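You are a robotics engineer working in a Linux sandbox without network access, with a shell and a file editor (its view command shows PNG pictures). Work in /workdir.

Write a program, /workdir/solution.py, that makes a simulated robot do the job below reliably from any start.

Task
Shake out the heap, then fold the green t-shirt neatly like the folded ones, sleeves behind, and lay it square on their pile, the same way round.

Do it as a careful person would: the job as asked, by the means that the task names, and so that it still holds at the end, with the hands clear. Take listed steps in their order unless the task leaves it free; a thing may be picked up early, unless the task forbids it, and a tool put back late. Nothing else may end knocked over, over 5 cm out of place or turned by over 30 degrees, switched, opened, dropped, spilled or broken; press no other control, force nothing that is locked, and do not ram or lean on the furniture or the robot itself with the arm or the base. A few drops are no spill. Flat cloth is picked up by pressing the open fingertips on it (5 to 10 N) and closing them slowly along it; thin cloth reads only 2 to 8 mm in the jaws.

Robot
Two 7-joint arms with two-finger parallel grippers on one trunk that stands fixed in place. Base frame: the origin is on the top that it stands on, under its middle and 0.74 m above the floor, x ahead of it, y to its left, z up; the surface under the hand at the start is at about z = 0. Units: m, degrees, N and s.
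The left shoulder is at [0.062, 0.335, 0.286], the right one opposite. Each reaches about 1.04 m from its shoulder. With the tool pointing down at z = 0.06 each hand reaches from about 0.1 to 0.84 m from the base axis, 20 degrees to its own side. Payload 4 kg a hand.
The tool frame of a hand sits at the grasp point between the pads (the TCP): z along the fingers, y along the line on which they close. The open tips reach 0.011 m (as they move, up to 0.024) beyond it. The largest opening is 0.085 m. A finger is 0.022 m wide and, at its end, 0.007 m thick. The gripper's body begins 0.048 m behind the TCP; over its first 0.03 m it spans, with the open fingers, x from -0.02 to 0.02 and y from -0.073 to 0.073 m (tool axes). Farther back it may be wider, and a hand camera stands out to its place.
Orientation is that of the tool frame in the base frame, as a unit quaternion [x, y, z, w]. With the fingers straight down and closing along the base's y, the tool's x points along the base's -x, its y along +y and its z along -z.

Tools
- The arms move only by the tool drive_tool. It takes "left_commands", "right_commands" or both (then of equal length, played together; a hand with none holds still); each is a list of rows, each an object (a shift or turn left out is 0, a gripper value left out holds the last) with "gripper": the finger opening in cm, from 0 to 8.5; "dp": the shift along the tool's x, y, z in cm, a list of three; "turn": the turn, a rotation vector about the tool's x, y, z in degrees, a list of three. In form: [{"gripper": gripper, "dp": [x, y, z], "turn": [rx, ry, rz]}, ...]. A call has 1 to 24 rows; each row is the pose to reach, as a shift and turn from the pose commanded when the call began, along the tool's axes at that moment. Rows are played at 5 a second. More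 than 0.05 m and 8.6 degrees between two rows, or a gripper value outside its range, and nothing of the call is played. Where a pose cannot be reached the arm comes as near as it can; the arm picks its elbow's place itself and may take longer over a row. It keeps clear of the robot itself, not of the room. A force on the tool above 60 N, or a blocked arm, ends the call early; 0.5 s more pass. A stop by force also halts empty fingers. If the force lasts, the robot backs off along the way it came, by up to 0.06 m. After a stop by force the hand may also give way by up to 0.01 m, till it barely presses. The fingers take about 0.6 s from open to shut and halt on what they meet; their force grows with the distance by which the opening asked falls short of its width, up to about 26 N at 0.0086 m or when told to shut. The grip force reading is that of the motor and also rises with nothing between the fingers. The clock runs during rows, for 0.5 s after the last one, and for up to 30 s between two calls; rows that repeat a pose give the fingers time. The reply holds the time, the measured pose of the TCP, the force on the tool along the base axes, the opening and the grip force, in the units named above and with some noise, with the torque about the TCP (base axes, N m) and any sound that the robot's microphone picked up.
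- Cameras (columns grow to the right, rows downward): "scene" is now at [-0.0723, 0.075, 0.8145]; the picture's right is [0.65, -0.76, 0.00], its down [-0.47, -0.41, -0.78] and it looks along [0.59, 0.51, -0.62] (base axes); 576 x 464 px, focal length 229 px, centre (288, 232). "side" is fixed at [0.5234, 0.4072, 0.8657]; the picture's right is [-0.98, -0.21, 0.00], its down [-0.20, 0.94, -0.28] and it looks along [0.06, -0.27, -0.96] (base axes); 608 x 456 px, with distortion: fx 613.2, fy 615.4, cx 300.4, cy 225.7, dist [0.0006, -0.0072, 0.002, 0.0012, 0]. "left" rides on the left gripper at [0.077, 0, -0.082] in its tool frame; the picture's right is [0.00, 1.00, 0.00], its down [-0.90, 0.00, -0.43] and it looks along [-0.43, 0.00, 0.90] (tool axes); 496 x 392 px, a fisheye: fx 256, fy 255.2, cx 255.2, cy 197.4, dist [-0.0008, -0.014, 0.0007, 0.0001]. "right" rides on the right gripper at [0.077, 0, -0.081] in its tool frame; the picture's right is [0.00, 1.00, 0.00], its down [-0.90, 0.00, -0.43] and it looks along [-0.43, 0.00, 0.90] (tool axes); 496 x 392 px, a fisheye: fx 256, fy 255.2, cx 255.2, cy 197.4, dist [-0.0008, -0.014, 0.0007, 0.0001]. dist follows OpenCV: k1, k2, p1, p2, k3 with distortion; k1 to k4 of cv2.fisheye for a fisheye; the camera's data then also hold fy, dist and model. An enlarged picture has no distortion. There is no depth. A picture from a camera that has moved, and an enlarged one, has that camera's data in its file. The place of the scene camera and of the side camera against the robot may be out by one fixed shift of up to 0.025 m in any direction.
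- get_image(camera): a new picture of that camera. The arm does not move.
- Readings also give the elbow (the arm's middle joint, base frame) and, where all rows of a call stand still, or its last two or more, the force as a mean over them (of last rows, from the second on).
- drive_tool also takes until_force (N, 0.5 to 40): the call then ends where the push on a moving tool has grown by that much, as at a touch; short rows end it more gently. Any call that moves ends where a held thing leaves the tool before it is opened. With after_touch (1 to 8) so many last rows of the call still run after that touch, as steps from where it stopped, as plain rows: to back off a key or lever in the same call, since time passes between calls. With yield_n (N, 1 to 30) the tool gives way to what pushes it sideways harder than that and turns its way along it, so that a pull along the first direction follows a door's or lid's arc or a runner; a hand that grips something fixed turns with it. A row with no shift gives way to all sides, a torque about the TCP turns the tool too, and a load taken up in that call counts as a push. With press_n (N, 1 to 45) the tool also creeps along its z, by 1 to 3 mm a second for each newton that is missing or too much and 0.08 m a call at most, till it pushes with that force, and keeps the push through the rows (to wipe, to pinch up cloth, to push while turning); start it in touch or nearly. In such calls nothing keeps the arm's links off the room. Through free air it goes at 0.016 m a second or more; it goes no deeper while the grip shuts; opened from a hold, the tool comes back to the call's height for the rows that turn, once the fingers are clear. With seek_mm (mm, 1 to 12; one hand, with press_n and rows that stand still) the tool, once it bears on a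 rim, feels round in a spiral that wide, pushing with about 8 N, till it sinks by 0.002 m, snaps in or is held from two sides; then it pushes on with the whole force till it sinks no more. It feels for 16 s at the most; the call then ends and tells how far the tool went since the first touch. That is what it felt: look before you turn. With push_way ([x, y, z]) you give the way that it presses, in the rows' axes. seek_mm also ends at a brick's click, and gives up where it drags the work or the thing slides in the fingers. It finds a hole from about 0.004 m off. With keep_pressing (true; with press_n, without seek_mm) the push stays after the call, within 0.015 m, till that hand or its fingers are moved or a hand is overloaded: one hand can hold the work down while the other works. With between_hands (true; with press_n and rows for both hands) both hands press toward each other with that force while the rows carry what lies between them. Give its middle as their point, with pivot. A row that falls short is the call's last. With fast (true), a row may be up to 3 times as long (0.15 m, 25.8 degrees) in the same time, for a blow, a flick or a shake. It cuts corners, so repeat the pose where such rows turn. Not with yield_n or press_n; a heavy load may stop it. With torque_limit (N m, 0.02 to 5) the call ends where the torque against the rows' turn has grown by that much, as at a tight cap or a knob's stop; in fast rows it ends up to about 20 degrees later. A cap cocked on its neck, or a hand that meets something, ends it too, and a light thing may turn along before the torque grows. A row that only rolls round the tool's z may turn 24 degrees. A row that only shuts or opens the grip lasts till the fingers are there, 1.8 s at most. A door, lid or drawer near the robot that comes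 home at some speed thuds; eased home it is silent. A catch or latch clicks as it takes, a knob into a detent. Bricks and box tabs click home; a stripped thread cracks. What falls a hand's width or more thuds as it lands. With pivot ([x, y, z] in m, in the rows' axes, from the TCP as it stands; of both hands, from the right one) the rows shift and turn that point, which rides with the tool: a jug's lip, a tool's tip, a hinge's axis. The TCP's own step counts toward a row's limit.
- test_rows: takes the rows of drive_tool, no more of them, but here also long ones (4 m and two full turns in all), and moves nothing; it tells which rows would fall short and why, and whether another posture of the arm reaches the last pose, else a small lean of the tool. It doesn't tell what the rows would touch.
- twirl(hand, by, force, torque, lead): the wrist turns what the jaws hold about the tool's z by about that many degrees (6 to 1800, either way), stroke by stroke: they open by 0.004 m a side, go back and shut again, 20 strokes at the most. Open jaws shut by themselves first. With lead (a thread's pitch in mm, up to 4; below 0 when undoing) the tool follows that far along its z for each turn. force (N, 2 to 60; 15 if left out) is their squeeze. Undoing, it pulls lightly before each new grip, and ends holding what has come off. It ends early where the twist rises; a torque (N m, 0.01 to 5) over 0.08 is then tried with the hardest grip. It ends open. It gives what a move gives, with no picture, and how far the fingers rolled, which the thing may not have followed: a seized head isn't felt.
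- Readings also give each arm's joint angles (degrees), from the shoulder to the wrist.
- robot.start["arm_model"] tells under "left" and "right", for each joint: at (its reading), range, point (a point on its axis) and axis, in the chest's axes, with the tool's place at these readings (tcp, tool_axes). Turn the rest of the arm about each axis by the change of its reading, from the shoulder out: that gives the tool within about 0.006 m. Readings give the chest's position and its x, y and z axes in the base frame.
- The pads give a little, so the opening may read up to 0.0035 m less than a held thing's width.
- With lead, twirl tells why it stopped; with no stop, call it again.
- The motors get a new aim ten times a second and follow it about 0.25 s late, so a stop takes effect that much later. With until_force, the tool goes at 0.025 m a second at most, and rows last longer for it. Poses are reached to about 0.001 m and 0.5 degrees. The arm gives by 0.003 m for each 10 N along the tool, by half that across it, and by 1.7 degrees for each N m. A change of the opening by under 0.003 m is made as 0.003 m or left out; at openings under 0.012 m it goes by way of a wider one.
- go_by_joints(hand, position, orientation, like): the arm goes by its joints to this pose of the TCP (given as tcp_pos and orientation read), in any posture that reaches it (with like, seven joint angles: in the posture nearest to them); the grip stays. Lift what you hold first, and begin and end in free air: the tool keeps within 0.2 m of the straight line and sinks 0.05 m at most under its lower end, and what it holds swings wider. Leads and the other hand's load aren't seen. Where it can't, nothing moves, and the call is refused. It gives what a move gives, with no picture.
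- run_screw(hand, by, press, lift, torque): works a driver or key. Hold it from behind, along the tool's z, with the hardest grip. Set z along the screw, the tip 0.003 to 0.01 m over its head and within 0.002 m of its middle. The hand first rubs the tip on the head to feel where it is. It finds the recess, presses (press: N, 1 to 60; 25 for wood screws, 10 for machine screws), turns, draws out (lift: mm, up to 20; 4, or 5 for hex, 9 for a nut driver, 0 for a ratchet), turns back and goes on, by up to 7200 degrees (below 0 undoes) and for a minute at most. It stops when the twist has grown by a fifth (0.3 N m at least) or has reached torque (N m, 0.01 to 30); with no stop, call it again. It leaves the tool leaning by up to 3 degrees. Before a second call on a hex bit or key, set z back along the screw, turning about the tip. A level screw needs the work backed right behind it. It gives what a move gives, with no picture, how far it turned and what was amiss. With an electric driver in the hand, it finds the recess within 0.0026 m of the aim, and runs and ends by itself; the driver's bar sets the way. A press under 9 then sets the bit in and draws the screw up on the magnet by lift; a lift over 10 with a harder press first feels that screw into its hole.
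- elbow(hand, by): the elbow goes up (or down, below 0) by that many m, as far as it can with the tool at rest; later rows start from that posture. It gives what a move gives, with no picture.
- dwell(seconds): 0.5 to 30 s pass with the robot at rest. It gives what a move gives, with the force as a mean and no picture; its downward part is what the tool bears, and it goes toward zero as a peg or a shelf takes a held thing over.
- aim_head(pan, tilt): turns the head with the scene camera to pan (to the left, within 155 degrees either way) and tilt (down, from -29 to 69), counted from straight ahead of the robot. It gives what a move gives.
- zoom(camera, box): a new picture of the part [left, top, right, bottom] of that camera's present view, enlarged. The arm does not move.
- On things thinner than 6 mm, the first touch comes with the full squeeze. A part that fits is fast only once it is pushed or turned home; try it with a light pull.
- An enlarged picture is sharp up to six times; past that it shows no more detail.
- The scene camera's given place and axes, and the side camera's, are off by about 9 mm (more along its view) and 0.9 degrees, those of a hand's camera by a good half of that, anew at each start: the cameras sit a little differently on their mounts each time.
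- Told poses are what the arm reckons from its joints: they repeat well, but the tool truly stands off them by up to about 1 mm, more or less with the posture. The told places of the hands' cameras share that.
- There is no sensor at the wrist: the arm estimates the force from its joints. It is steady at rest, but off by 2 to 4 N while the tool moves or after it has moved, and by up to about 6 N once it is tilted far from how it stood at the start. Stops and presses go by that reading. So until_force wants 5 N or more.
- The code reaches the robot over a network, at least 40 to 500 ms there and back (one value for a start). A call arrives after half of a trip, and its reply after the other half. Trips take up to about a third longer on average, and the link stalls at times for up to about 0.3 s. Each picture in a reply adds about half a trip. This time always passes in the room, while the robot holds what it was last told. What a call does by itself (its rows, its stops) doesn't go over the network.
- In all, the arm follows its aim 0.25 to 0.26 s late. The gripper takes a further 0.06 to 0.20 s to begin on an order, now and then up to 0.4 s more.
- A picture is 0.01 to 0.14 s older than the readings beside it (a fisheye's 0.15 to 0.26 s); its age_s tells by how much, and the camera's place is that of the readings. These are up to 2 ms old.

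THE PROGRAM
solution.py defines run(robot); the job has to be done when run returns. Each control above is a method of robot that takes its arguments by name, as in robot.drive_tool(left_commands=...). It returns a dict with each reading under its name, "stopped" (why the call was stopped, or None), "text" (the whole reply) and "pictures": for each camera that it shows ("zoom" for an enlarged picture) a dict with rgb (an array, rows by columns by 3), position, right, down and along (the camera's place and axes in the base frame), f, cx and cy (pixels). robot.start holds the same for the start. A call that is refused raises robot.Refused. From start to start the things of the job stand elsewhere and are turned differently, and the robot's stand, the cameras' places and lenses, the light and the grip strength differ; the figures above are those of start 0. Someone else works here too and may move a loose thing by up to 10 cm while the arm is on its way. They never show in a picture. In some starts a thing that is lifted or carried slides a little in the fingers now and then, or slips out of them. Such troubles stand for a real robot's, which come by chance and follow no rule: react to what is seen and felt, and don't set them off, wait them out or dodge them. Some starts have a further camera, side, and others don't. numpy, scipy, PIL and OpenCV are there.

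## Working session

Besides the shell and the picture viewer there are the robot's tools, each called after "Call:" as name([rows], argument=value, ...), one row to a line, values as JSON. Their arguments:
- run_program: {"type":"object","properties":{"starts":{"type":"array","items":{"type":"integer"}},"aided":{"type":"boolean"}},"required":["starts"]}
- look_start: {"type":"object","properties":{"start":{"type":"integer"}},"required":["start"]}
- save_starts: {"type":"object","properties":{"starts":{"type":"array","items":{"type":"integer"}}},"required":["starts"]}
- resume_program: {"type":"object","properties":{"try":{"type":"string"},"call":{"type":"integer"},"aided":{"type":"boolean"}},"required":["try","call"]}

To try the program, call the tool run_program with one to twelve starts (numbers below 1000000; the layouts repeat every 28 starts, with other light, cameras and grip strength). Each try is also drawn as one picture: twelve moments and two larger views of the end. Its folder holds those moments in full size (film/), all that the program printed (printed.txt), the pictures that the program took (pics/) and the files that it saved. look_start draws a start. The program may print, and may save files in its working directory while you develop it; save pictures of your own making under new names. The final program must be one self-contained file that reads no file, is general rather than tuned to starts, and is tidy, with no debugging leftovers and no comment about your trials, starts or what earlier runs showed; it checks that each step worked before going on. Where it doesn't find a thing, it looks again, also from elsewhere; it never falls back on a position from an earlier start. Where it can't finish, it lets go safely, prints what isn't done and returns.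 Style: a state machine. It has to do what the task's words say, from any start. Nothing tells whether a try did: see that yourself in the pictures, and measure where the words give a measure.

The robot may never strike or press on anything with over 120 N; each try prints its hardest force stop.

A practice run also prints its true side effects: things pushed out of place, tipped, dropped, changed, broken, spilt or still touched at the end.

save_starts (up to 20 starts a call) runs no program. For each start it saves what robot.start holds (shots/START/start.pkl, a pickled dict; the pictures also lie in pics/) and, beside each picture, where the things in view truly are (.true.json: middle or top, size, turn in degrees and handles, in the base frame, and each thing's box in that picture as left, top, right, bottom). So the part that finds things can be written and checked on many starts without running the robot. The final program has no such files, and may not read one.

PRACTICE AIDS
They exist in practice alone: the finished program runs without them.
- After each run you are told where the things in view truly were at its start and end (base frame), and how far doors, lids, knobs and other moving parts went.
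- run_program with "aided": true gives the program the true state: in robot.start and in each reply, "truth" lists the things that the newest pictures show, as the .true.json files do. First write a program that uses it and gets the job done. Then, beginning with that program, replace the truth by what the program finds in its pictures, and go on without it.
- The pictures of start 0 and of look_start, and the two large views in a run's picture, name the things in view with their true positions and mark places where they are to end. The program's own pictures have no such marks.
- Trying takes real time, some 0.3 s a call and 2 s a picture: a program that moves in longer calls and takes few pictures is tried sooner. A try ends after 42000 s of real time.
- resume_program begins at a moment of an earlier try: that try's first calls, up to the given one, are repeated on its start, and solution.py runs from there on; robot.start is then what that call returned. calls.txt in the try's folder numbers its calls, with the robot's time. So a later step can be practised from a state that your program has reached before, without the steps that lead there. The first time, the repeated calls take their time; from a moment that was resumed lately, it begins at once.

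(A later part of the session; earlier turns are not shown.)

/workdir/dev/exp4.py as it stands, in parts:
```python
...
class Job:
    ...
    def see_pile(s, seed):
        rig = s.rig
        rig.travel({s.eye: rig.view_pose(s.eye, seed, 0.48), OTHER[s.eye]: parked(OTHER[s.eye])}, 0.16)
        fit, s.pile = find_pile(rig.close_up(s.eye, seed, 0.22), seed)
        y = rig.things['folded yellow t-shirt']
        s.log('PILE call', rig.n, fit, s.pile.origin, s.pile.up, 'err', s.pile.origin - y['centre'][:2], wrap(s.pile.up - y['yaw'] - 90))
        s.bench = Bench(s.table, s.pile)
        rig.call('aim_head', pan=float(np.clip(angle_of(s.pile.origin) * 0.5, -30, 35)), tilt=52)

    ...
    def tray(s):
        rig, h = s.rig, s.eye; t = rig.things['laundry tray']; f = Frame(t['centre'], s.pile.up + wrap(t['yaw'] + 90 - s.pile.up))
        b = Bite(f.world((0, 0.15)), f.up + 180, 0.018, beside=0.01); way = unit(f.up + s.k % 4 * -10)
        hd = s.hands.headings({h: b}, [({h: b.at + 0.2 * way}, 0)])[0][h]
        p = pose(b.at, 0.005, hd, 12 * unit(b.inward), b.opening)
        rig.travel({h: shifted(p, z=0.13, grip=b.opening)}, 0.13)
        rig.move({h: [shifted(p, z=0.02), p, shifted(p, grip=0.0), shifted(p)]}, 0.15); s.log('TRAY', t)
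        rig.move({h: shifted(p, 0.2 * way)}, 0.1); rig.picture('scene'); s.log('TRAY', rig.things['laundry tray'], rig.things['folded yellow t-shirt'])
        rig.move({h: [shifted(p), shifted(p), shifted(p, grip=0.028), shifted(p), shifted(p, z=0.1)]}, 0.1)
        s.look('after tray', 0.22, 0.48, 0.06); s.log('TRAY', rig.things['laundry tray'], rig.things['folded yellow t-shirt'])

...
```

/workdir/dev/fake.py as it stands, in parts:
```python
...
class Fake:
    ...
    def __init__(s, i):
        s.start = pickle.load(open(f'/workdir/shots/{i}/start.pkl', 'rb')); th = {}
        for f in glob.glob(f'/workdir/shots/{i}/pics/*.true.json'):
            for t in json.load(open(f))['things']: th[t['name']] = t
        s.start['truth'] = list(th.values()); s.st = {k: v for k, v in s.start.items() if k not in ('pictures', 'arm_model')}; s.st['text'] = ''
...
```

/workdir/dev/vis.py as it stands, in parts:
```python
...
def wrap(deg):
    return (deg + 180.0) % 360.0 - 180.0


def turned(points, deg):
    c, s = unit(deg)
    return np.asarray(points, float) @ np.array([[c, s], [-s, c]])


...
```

```bash
cd /workdir; for s in 6 0 7 24 8 2 9 14 1 19 27 11; do grep -E "^START" runs/011_start$s/debug.txt; grep -E "^centred|^PACK hem|^FOLD|^SPAN|^hem |^mark" runs/011_start$s/debug.txt | cut -c1-150 | head -16; done; python3 - <<'E'
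import sys; sys.path.insert(0,'dev')
from data import *
for i in range(28):
    th={}
    for f in glob.glob(f'shots/{i}/pics/*.true.json'):
        for t in json.load(open(f))['things']: th[t['name']]=t
    if 'laundry tray' in th and 'folded yellow t-shirt' in th:
        t,y=th['laundry tray'],th['folded yellow t-shirt']
        print(i,(turned(np.subtract(y['centre'],t['centre'])[:2],-t['yaw'])*1000).round(),round(wrap(y['yaw']-t['yaw']),1),y['size'],t['size'],y['foot_top_z'],end=' | ')
E
```

```text
START 6 deep 0.022 sweep 0.0 tilt 0
hem 0.352 neck 0.881 len 0.169 skew -19.873 truth corners [-0.01   0.022  0.032  0.083]
SPAN 0.464
hem 0.932 neck 0.66 len 0.327 skew 14.371 truth corners [-0.16   0.021  0.158  0.013]
hem 0.925 neck 0.607 len 0.311 skew 0.001 truth corners [-0.16   0.018  0.158  0.01 ]
hem 0.988 neck 0.976 len 0.452 skew 0.217 truth corners [ 0.152  0.01  -0.15   0.012]
mark 0.702 face_up False sleeves [-0.245  0.332] [0.253 0.344]
FOLD side -1 hem -0.158 0.019 tip [-0.245  0.332]
hem 0.988 neck 0.976 len 0.452 skew 0.185 truth corners [ 0.151  0.009 -0.151  0.012]
mark 0.563 face_up False sleeves [-0.244  0.333] [0.252 0.343]
FOLD side -1 hem -0.157 0.018 tip [-0.244  0.333]
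START 0 deep 0.022 sweep 0.03 tilt 0
hem 0.349 neck 0.815 len 0.167 skew -21.0 truth corners [0.003 0.011 0.042 0.073]
hem 0.554 neck 0.765 len 0.187 skew -25.987 truth corners [0.144 0.129 0.05  0.114]
SPAN 0.401
hem 0.931 neck 0.645 len 0.278 skew -14.138 truth corners [ 0.162  0.013 -0.151  0.01 ]
hem 0.911 neck 0.646 len 0.275 skew -13.749 truth corners [ 0.157  0.008 -0.156  0.004]
hem 0.963 neck 0.878 len 0.43 skew 0.174 truth corners [-0.161 -0.005  0.146  0.001]
mark 2.121 face_up True sleeves [-0.193  0.344] [0.191 0.329]
hem 0.974 neck 0.957 len 0.43 skew 0.68 truth corners [ 0.16   0.002 -0.15  -0.006]
mark 0.957 face_up False sleeves [-0.182  0.358] [0.198 0.353]
FOLD side 1 hem 0.156 0.015 tip [0.198 0.353]
FOLD side -1 hem -0.157 0.021 tip [-0.183  0.362]
centred widths [0.185 0.19  0.192 0.193 0.191 0.192 0.19 ] -0.014 0.006
centred widths [0.196 0.196 0.197 0.197 0.196 0.196 0.194] 0.003 -0.0
PACK hem fold [0.423 0.044] 50.447 top [0.204 0.209 0.2   0.209 0.207] in pile [0.375 0.32 ] 88.438
START 7 deep 0.029 sweep 0.0 tilt 35
hem 0.34 neck 0.829 len 0.164 skew -20.757 truth corners [-0.008  0.011  0.031  0.073]
SPAN 0.406
hem 0.957 neck 0.623 len 0.306 skew 7.852 truth corners [-0.163  0.005  0.139  0.005]
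hem 0.967 neck 0.624 len 0.306 skew 7.253 truth corners [-0.158  0.008  0.143  0.01 ]
hem 0.963 neck 0.887 len 0.434 skew 0.492 truth corners [ 0.161  0.007 -0.141  0.014]
mark 0.785 face_up False sleeves [-0.193  0.354] [0.236 0.332]
FOLD side -1 hem -0.155 0.018 tip [-0.193  0.354]
FOLD side 1 hem 0.161 0.018 tip [0.24  0.331]
centred widths [0.19  0.198 0.199 0.195 0.198 0.204 0.202] -0.035 0.008
centred widths [0.2   0.199 0.202 0.204 0.206 0.205 0.2  ] 0.012 -0.0
PACK hem fold [ 0.403 -0.086] -38.096 top [0.197 0.204 0.203 0.21  0.206] in pile [0.165 0.275] 48.119
centred widths [0.189 0.202 0.208 0.201 0.205 0.208 0.204] -0.036 -0.002
centred widths [0.182 0.204 0.214 0.205 0.206 0.213 0.201] 0.003 -0.003
START 24 deep 0.029 sweep 0.0 tilt 0
hem 0.344 neck 0.797 len 0.165 skew -19.985 truth corners [-0.003  0.016  0.035  0.078]
hem 0.598 neck 0.755 len 0.2 skew -27.752 truth corners [0.157 0.139 0.072 0.094]
SPAN 0.4
hem 0.859 neck 0.695 len 0.282 skew 13.872 truth corners [ 0.146  0.009 -0.167  0.009]
hem 0.89 neck 0.695 len 0.285 skew 14.588 truth corners [ 0.151  0.015 -0.163  0.012]
hem 0.987 neck 0.798 len 0.436 skew -0.581 truth corners [-0.16   0.007  0.144  0.005]
mark 2.427 face_up True sleeves [-0.242  0.337] [0.231 0.323]
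hem 0.979 neck 0.923 len 0.44 skew 0.392 truth corners [ 0.156  0.001 -0.142  0.02 ]
mark 0.936 face_up False sleeves [-0.235  0.339] [0.249 0.332]
FOLD side 1 hem 0.16 0.017 tip [0.249 0.332]
FOLD side -1 hem -0.157 0.023 tip [-0.243  0.337]
centred widths [0.19  0.191 0.188 0.185 0.184 0.185 0.183] -0.003 0.003
centred widths [0.193 0.191 0.188 0.185 0.184 0.181 0.18 ] 0.021 -0.001
PACK hem fold [0.405 0.099] 52.071 top [0.188 0.204 0.192 0.216 0.217] in pile [0.364 0.342] 97.534
centred widths [0.184 0.185 0.188 0.192 0.195 0.198 0.199] -0.034 -0.001
centred widths [0.185 0.187 0.187 0.185 0.183 0.187 0.182] -0.031 0.0
START 8 deep 0.022 sweep 0.03 tilt 0
hem 0.345 neck 0.85 len 0.167 skew -20.149 truth corners [-0.008  0.018  0.032  0.08 ]
SPAN 0.419
hem 0.988 neck 0.642 len 0.302 skew -6.717 truth corners [-0.16   0.012  0.155  0.008]
hem 0.988 neck 0.629 len 0.299 skew -3.982 truth corners [-0.155  0.009  0.16   0.007]
hem 0.919 neck 0.924 len 0.44 skew -0.461 truth corners [ 0.165  0.013 -0.152  0.008]
mark 0.834 face_up False sleeves [-0.24   0.336] [0.19 0.36]
FOLD side -1 hem -0.153 0.02 tip [-0.24   0.336]
FOLD side 1 hem 0.167 0.025 tip [0.196 0.36 ]
centred widths [0.178 0.187 0.191 0.192 0.19  0.192 0.185] 0.003 0.001
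centred widths [0.195 0.194 0.192 0.192 0.19  0.188 0.184] -0.014 0.001
PACK hem fold [ 0.424 -0.092] -40.034 top [0.211 0.211 0.203 0.208 0.206] in pile [0.152 0.274] 49.014
centred widths [0.184 0.194 0.203 0.209 0.21  0.21  0.206] 0.037 0.003
centred widths [0.184 0.192 0.201 0.206 0.209 0.211 0.208] -0.006 0.001
START 2 deep 0.022 sweep 0.0 tilt 35
hem 0.347 neck 0.836 len 0.165 skew -21.006 truth corners [-0.01   0.017  0.031  0.078]
SPAN 0.408
hem 0.991 neck 0.659 len 0.311 skew -12.113 truth corners [-0.163  0.002  0.155  0.001]
hem 0.988 neck 0.655 len 0.308 skew -11.809 truth corners [-0.161  0.006  0.158  0.003]
hem 0.978 neck 0.887 len 0.436 skew 0.489 truth corners [ 0.156  0.002 -0.154 -0.001]
mark 0.961 face_up False sleeves [-0.229  0.322] [0.193 0.36 ]
FOLD side 1 hem 0.156 0.016 tip [0.193 0.36 ]
FOLD side -1 hem -0.159 0.018 tip [-0.243  0.325]
centred widths [0.19  0.198 0.204 0.207 0.208 0.211 0.208] -0.018 0.007
hem 0.734 neck 0.651 len 0.216 skew -10.428 truth corners [0.156 0.139 0.156 0.054]
hem 0.714 neck 0.63 len 0.275 skew -4.839 truth corners [0.171 0.251 0.16  0.046]
START 9 deep 0.029 sweep 0.0 tilt 0
hem 0.351 neck 0.866 len 0.168 skew -19.658 truth corners [-0.013  0.02   0.027  0.081]
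SPAN 0.417
hem 0.979 neck 0.666 len 0.317 skew -9.541 truth corners [-0.168  0.024  0.155  0.013]
hem 0.909 neck 0.649 len 0.305 skew -6.156 truth corners [-0.159  0.012  0.164  0.01 ]
hem 0.922 neck 0.868 len 0.427 skew 0.4 truth corners [ 0.158  0.012 -0.14   0.005]
mark 0.828 face_up False sleeves [-0.241  0.319] [0.194 0.346]
FOLD side -1 hem -0.151 0.018 tip [-0.241  0.319]
FOLD side 1 hem 0.163 0.017 tip [0.201 0.347]
centred widths [0.192 0.195 0.195 0.193 0.193 0.195 0.192] -0.014 0.01
centred widths [0.192 0.193 0.193 0.192 0.192 0.19  0.191] 0.008 0.001
PACK hem fold [ 0.391 -0.094] -46.608 top [0.202 0.208 0.204 0.197 0.187] in pile [0.205 0.276] 35.34
centred widths [0.174 0.194 0.204 0.201 0.183 0.179 0.168] -0.168 -0.002
centred widths [0.168 0.196 0.202 0.197 0.19  0.179 0.166] -0.093 -0.001
START 14 deep 0.029 sweep 0.03 tilt 0
hem 0.351 neck 0.833 len 0.168 skew -20.407 truth corners [-0.014  0.015  0.026  0.076]
hem 0.521 neck 0.729 len 0.17 skew 5.0 truth corners [0.143 0.003 0.101 0.063]
SPAN 0.412
hem 0.984 neck 0.706 len 0.319 skew -12.141 truth corners [-0.161  0.003  0.146  0.009]
hem 0.968 neck 0.704 len 0.315 skew -12.662 truth corners [-0.161  0.007  0.146  0.013]
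hem 0.882 neck 0.857 len 0.44 skew 0.032 truth corners [ 0.158  0.021 -0.144  0.009]
mark 0.771 face_up False sleeves [-0.195  0.358] [0.194 0.362]
FOLD side 1 hem 0.154 0.017 tip [0.194 0.362]
FOLD side -1 hem -0.156 0.018 tip [-0.198  0.36 ]
centred widths [0.154 0.177 0.187 0.193 0.195 0.198 0.198] -0.026 0.01
centred widths [0.198 0.198 0.2   0.2   0.201 0.199 0.197] -0.036 0.0
PACK hem fold [0.399 0.131] 52.862 top [0.187 0.209 0.197 0.204 0.184] in pile [0.325 0.403] 95.831
centred widths [0.167 0.183 0.19  0.194 0.193 0.194 0.188] -0.132 0.002
START 1 deep 0.022 sweep 0.0 tilt 35
hem 0.352 neck 0.821 len 0.143 skew 4.603 truth corners [-0.109  0.017 -0.055  0.066]
SPAN 0.465
hem 0.905 neck 0.726 len 0.304 skew 10.941 truth corners [-0.141  0.29   0.153  0.269]
hem 0.902 neck 0.73 len 0.303 skew 11.106 truth corners [-0.147  0.285  0.146  0.266]
hem 0.968 neck 0.626 len 0.303 skew -10.235 truth corners [-0.159  0.009  0.156  0.011]
hem 0.966 neck 0.979 len 0.435 skew -0.451 truth corners [ 0.16   0.013 -0.146  0.004]
mark 1.042 face_up False sleeves [-0.24   0.335] [0.222 0.327]
FOLD side 1 hem 0.159 0.02 tip [0.222 0.327]
FOLD side -1 hem -0.157 0.017 tip [-0.244  0.33 ]
centred widths [0.199 0.203 0.199 0.193 0.189 0.19  0.189] 0.012 -0.004
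hem 0.762 neck 0.737 len 0.228 skew 21.151 truth corners [-0.156  0.059 -0.16   0.154]
hem 0.727 neck 0.818 len 0.254 skew -10.996 truth corners [0.156 0.049 0.117 0.203]
START 19 deep 0.022 sweep 0.0 tilt 0
hem 0.353 neck 0.827 len 0.169 skew -20.31 truth corners [-0.002  0.012  0.039  0.073]
hem 0.489 neck 0.83 len 0.19 skew 14.072 truth corners [-0.107  0.173 -0.077  0.107]
SPAN 0.445
hem 0.962 neck 0.674 len 0.315 skew -14.335 truth corners [-0.153  0.013  0.167  0.008]
hem 0.926 neck 0.671 len 0.298 skew -14.34 truth corners [-0.161  0.007  0.159  0.   ]
hem 0.774 neck 0.89 len 0.421 skew 2.641 truth corners [ 0.153  0.001 -0.156  0.004]
mark 1.228 face_up False sleeves [-0.179  0.333] [0.234 0.312]
FOLD side 1 hem 0.147 0.011 tip [0.234 0.312]
START 27 deep 0.029 sweep 0.03 tilt 0
hem 0.352 neck 0.835 len 0.168 skew -20.036 truth corners [-0.002  0.016  0.038  0.076]
SPAN 0.421
hem 0.979 neck 0.639 len 0.31 skew -6.512 truth corners [-0.159  0.016  0.157  0.013]
hem 0.97 neck 0.645 len 0.311 skew -5.683 truth corners [-0.154 -0.001  0.163  0.014]
hem 0.924 neck 0.985 len 0.446 skew -0.05 truth corners [ 0.152  0.019 -0.145 -0.003]
mark 0.998 face_up False sleeves [-0.192  0.363] [0.244 0.335]
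FOLD side 1 hem 0.149 0.017 tip [0.244 0.335]
FOLD side -1 hem -0.156 0.02 tip [-0.193  0.364]
centred widths [0.2   0.207 0.211 0.21  0.207 0.204 0.193] 0.06 -0.005
hem 0.744 neck 0.712 len 0.227 skew -17.898 truth corners [0.138 0.154 0.161 0.057]
hem 0.697 neck 0.701 len 0.281 skew -14.18 truth corners [0.138 0.274 0.17  0.056]
SPAN 0.465
hem 0.647 neck 0.818 len 0.273 skew 4.068 truth corners [0.065 0.195 0.244 0.021]
START 11 deep 0.029 sweep 0.0 tilt 35
hem 0.345 neck 0.811 len 0.165 skew -20.524 truth corners [-0.012  0.018  0.027  0.08 ]
hem 0.637 neck 0.737 len 0.176 skew -2.31 truth corners [0.148 0.102 0.074 0.093]
SPAN 0.405
hem 0.942 neck 0.644 len 0.276 skew 4.213 truth corners [ 0.148 -0.001 -0.157  0.002]
hem 0.938 neck 0.651 len 0.274 skew -3.849 truth corners [ 0.154  0.005 -0.152  0.008]
hem 0.971 neck 0.802 len 0.433 skew -1.479 truth corners [-0.16   0.009  0.144  0.003]
mark 2.237 face_up True sleeves [-0.243  0.334] [0.237 0.326]
hem 0.972 neck 0.848 len 0.433 skew -0.332 truth corners [ 0.155  0.009 -0.142  0.012]
mark 0.934 face_up False sleeves [-0.2    0.356] [0.193 0.356]
FOLD side 1 hem 0.157 0.016 tip [0.193 0.356]
FOLD side -1 hem -0.156 0.018 tip [-0.197  0.359]
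centred widths [0.195 0.197 0.196 0.193 0.188 0.186 0.18 ] -0.032 0.006
centred widths [0.187 0.187 0.186 0.185 0.183 0.184 0.187] -0.003 0.001
PACK hem fold [0.382 0.144] 52.82 top [0.195 0.2   0.189 0.21  0.201] in pile [0.287 0.4  ] 103.489
centred widths [0.178 0.18  0.185 0.189 0.194 0.197 0.197] -0.075 -0.001
centred widths [0.142 0.164 0.174 0.182 0.19  0.195 0.195] -0.081 -0.001
0 [2. 3.] 1.0 [0.189, 0.229, 0.021] [0.25, 0.3, 0.014] [0.027, 0.048] | 2 [3. 3.] 1.0 [0.189, 0.229, 0.021] [0.25, 0.3, 0.014] [0.027, 0.048] | 3 [2. 3.] 2.0 [0.189, 0.229, 0.021] [0.25, 0.3, 0.014] [0.027, 0.048] | 4 [2. 3.] 2.0 [0.189, 0.229, 0.021] [0.25, 0.3, 0.014] [0.027, 0.048] | 5 [3. 3.] 1.0 [0.189, 0.229, 0.021] [0.25, 0.3, 0.014] [0.027, 0.048] | 6 [3. 3.] 1.0 [0.189, 0.229, 0.021] [0.25, 0.3, 0.014] [0.027, 0.048] | 7 [3. 3.] 1.0 [0.189, 0.229, 0.021] [0.25, 0.3, 0.014] [0.027, 0.048] | 8 [3. 3.] 2.0 [0.189, 0.229, 0.021] [0.25, 0.3, 0.014] [0.027, 0.048] | 9 [3. 3.] 1.0 [0.189, 0.229, 0.021] [0.25, 0.3, 0.014] [0.027, 0.048] | 10 [3. 2.] 2.0 [0.189, 0.229, 0.021] [0.25, 0.3, 0.014] [0.027, 0.048] | 11 [2. 3.] 1.0 [0.189, 0.229, 0.021] [0.25, 0.3, 0.014] [0.027, 0.048] | 13 [3. 2.] 2.0 [0.189, 0.229, 0.021] [0.25, 0.3, 0.014] [0.027, 0.048] | 14 [3. 3.] 1.0 [0.189, 0.229, 0.021] [0.25, 0.3, 0.014] [0.027, 0.048] | 15 [3. 3.] 1.0 [0.189, 0.229, 0.021] [0.25, 0.3, 0.014] [0.027, 0.048] | 16 [3. 3.] 2.0 [0.189, 0.229, 0.021] [0.25, 0.3, 0.014] [0.027, 0.048] | 17 [2. 3.] 1.0 [0.189, 0.229, 0.021] [0.25, 0.3, 0.014] [0.027, 0.048] | 18 [3. 3.] 1.0 [0.189, 0.229, 0.021] [0.25, 0.3, 0.014] [0.027, 0.048] | 19 [3. 3.] 1.0 [0.189, 0.229, 0.021] [0.25, 0.3, 0.014] [0.027, 0.048] | 20 [3. 3.] 1.0 [0.189, 0.229, 0.021] [0.25, 0.3, 0.014] [0.027, 0.048] | 21 [3. 3.] 1.0 [0.189, 0.229, 0.021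] [0.25, 0.3, 0.014] [0.027, 0.048] | 22 [2. 3.] 1.0 [0.189, 0.229, 0.021] [0.25, 0.3, 0.014] [0.027, 0.048] | 23 [3. 3.] 1.0 [0.189, 0.229, 0.021] [0.25, 0.3, 0.014] [0.027, 0.048] | 24 [3. 3.] 1.0 [0.189, 0.229, 0.021] [0.25, 0.3, 0.014] [0.027, 0.048] | 25 [3. 3.] 1.0 [0.189, 0.229, 0.021] [0.25, 0.3, 0.014] [0.027, 0.048] | 26 [2. 3.] 1.0 [0.189, 0.229, 0.021] [0.25, 0.3, 0.014] [0.027, 0.048] | 27 [3. 3.] 2.0 [0.189, 0.229, 0.021] [0.25, 0.3, 0.014] [0.027, 0.048] | 
```

```bash
cd /workdir; grep -n -A3 -E "^  #(46|47|48|49|50) " runs/011_start2/debug.txt | cut -c1-170 | grep -v '^--' | head -40; grep -E "^PILE|^PLAN" runs/011_start2/debug.txt | cut -c1-150;  grep -E "^PILE|^PLAN|^FIX" runs/011_start1/debug.txt runs/011_start27/debug.txt runs/011_start19/debug.txt| cut -c1-170; grep -h go_by_joints runs/011_start*/debug.txt | head -8
```

```text
140:  #46 drive_tool real 17 clock 121.5  {'fast': True} 
141-        l 9 [0.3868, 0.1941, 0.427] F [1.4, 0.1, -0.9] w 0.085 0.0 [130, -27, 69, 86, 30, 96, -33]
142-        r 9 [0.3393, -0.4582, 0.3656] F [0.6, -0.6, 1.0] w 0.085 0.1 [61, -11, 73, 98, 11, 85, 11]
143:  #47 zoom real 3 clock None   
144-LOOK side fold call 47 area 0.113 True {'centre': [0.452, 0.182, 0.006], 'top_z': 0.038, 'own_corners': [[0.353, -0.025, 0.004], [0.206, 0.095, 0.013], [0.354, 0.401,
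145-shift [ 0.017 -0.001] 0.508 edges [[-0.159 -0.159 -0.157 -0.157 -0.157 -0.206 -0.24  -0.178]
146- [ 0.088  0.091  0.095  0.097  0.099  0.099  0.101  0.1  ]]
152:  #48 drive_tool real 10 clock 125.6  {'fast': True} 
153-        l 11 [0.354, 0.3871, 0.1549] F [0.0, -1.2, -1.1] w 0.045 0.1 [109, -31, 101, 127, 39, 53, -82]
154-        r 11 [0.2207, 0.1049, 0.1524] F [0.3, -2.2, -0.3] w 0.032 0.0 [83, 30, 19, 96, -12, 54, -8]
155:  #49 drive_tool real 32 clock 127.9   
156-        l 4 [0.3529, 0.388, 0.0344] F [-1.7, 1.3, 17.9] w 0.046 4.8 [129, -42, 129, 134, 66, 35, -104]
157-        r 4 [0.2181, 0.1044, 0.0302] F [1.0, -1.7, 1.6] w 0.032 0.0 [79, 42, 14, 103, -16, 36, -4]
158:  #50 drive_tool real 85 clock 130.1  {'press_n': 7} 
159-        l 4 [0.3548, 0.3863, 0.0379] F [1.4, -2.0, 8.3] w 0.002 27.6 [128, -42, 128, 134, 66, 35, -103]
160-        r 4 [0.2188, 0.105, 0.0264] F [1.1, -2.1, 7.6] w 0.002 28.1 [79, 43, 14, 103, -16, 35, -4]
161-  #51 drive_tool real 160 clock 133.4   
PILE call 4 0.938 [0.29  0.581] 321.233 err [-0.005 -0.001] 1.233
PLAN 0.072 [0.32  0.255] -40.0 -1
PILE call 25 0.912 [0.295 0.581] 321.532 err [-0.    -0.001] 1.532
PLAN 0.036 [ 0.29 -0.03] 50.0 final reversed span 0.289 {-1: -0.1444298523993514, 1: 0.04}
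PLAN 0.007 [ 0.29 -0.03] 50.0 final same span 0.392 {-1: 0.04, 1: -0.04875399083946712}
PLAN 0.072 [0.32  0.255] -40.0 -1
runs/011_start1/debug.txt:PILE call 4 0.931 [ 0.674 -0.281] 228.925 err [-0.003 -0.005] 0.925
runs/011_start1/debug.txt:PLAN 0.06 [ 0.515 -0.15 ] 150.0 1
runs/011_start1/debug.txt:FIX [-5.112 -3.027  0.285  2.3   -1.928  1.648]
runs/011_start1/debug.txt:PILE call 26 0.904 [ 0.64  -0.242] 216.687 err [-0.001  0.002] 0.687
runs/011_start1/debug.txt:PLAN -0.021 [ 0.32  -0.225] 60.0 swap reversed span 0.413 {-1: -0.2897581921460174, 1: 0.04}
runs/011_start1/debug.txt:PLAN 0.003 [ 0.26  -0.195] 60.0 final reversed span 0.288 {-1: -0.055396961281761144, 1: 0.04}
runs/011_start1/debug.txt:PLAN -0.024 [ 0.32 -0.21] 60.0 swap reversed span 0.394 {-1: -0.21569816393969868, 1: 0.04}
runs/011_start1/debug.txt:PLAN -0.096 [ 0.305 -0.21 ] 60.0 final reversed span 0.393 {-1: 0.004807852259744366, 1: 0.005838700113725115}
runs/011_start27/debug.txt:PILE call 4 0.96 [ 0.633 -0.242] 223.868 err [ 0.001 -0.007] 0.868
runs/011_start27/debug.txt:PLAN 0.051 [0.29 0.06] -40.0 -1
runs/011_start27/debug.txt:FIX [ -6.806  -1.853  -2.839  -2.163 -19.421  48.508]
runs/011_start27/debug.txt:PILE call 25 0.968 [ 0.633 -0.233] 220.988 err [0.001 0.002] -2.012
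runs/011_start27/debug.txt:PLAN 0.016 [ 0.275 -0.195] 60.0 final reversed span 0.299 {-1: -0.20121173915203242, 1: 0.04}
runs/011_start27/debug.txt:PLAN -0.128 [ 0.305 -0.21 ] 60.0 final same span 0.406 {-1: 0.0256, 1: -0.1038552675119086}
runs/011_start27/debug.txt:PLAN 0.038 [ 0.29  -0.075] 40.0 -1
runs/011_start19/debug.txt:PILE call 4 0.959 [0.359 0.584] 318.007 err [ 0.005 -0.003] 1.007
runs/011_start19/debug.txt:PLAN 0.073 [0.26 0.18] -20.0 -1
runs/011_start19/debug.txt:FIX [ -2.818 -10.631  27.005  -8.381  -2.822  -8.326]
runs/011_start19/debug.txt:PILE call 33 0.565 [0.348 0.588] 142.06 err [-0.006  0.001] -174.94
runs/011_start19/debug.txt:PLAN 0.064 [ 0.275 -0.015] 50.0 final reversed span 0.283 {-1: -0.21687891869973397, 1: 0.04}
  #1 go_by_joints real 27 clock 7.6   
  #2 go_by_joints real 27 clock 15.4   
  #1 go_by_joints real 27 clock 7.3   
  #2 go_by_joints real 29 clock 15.3   
  #1 go_by_joints real 28 clock 7.8   
  #2 go_by_joints real 29 clock 15.7   
  #1 go_by_joints real 28 clock 8.0   
  #2 go_by_joints real 28 clock 16.0   
```

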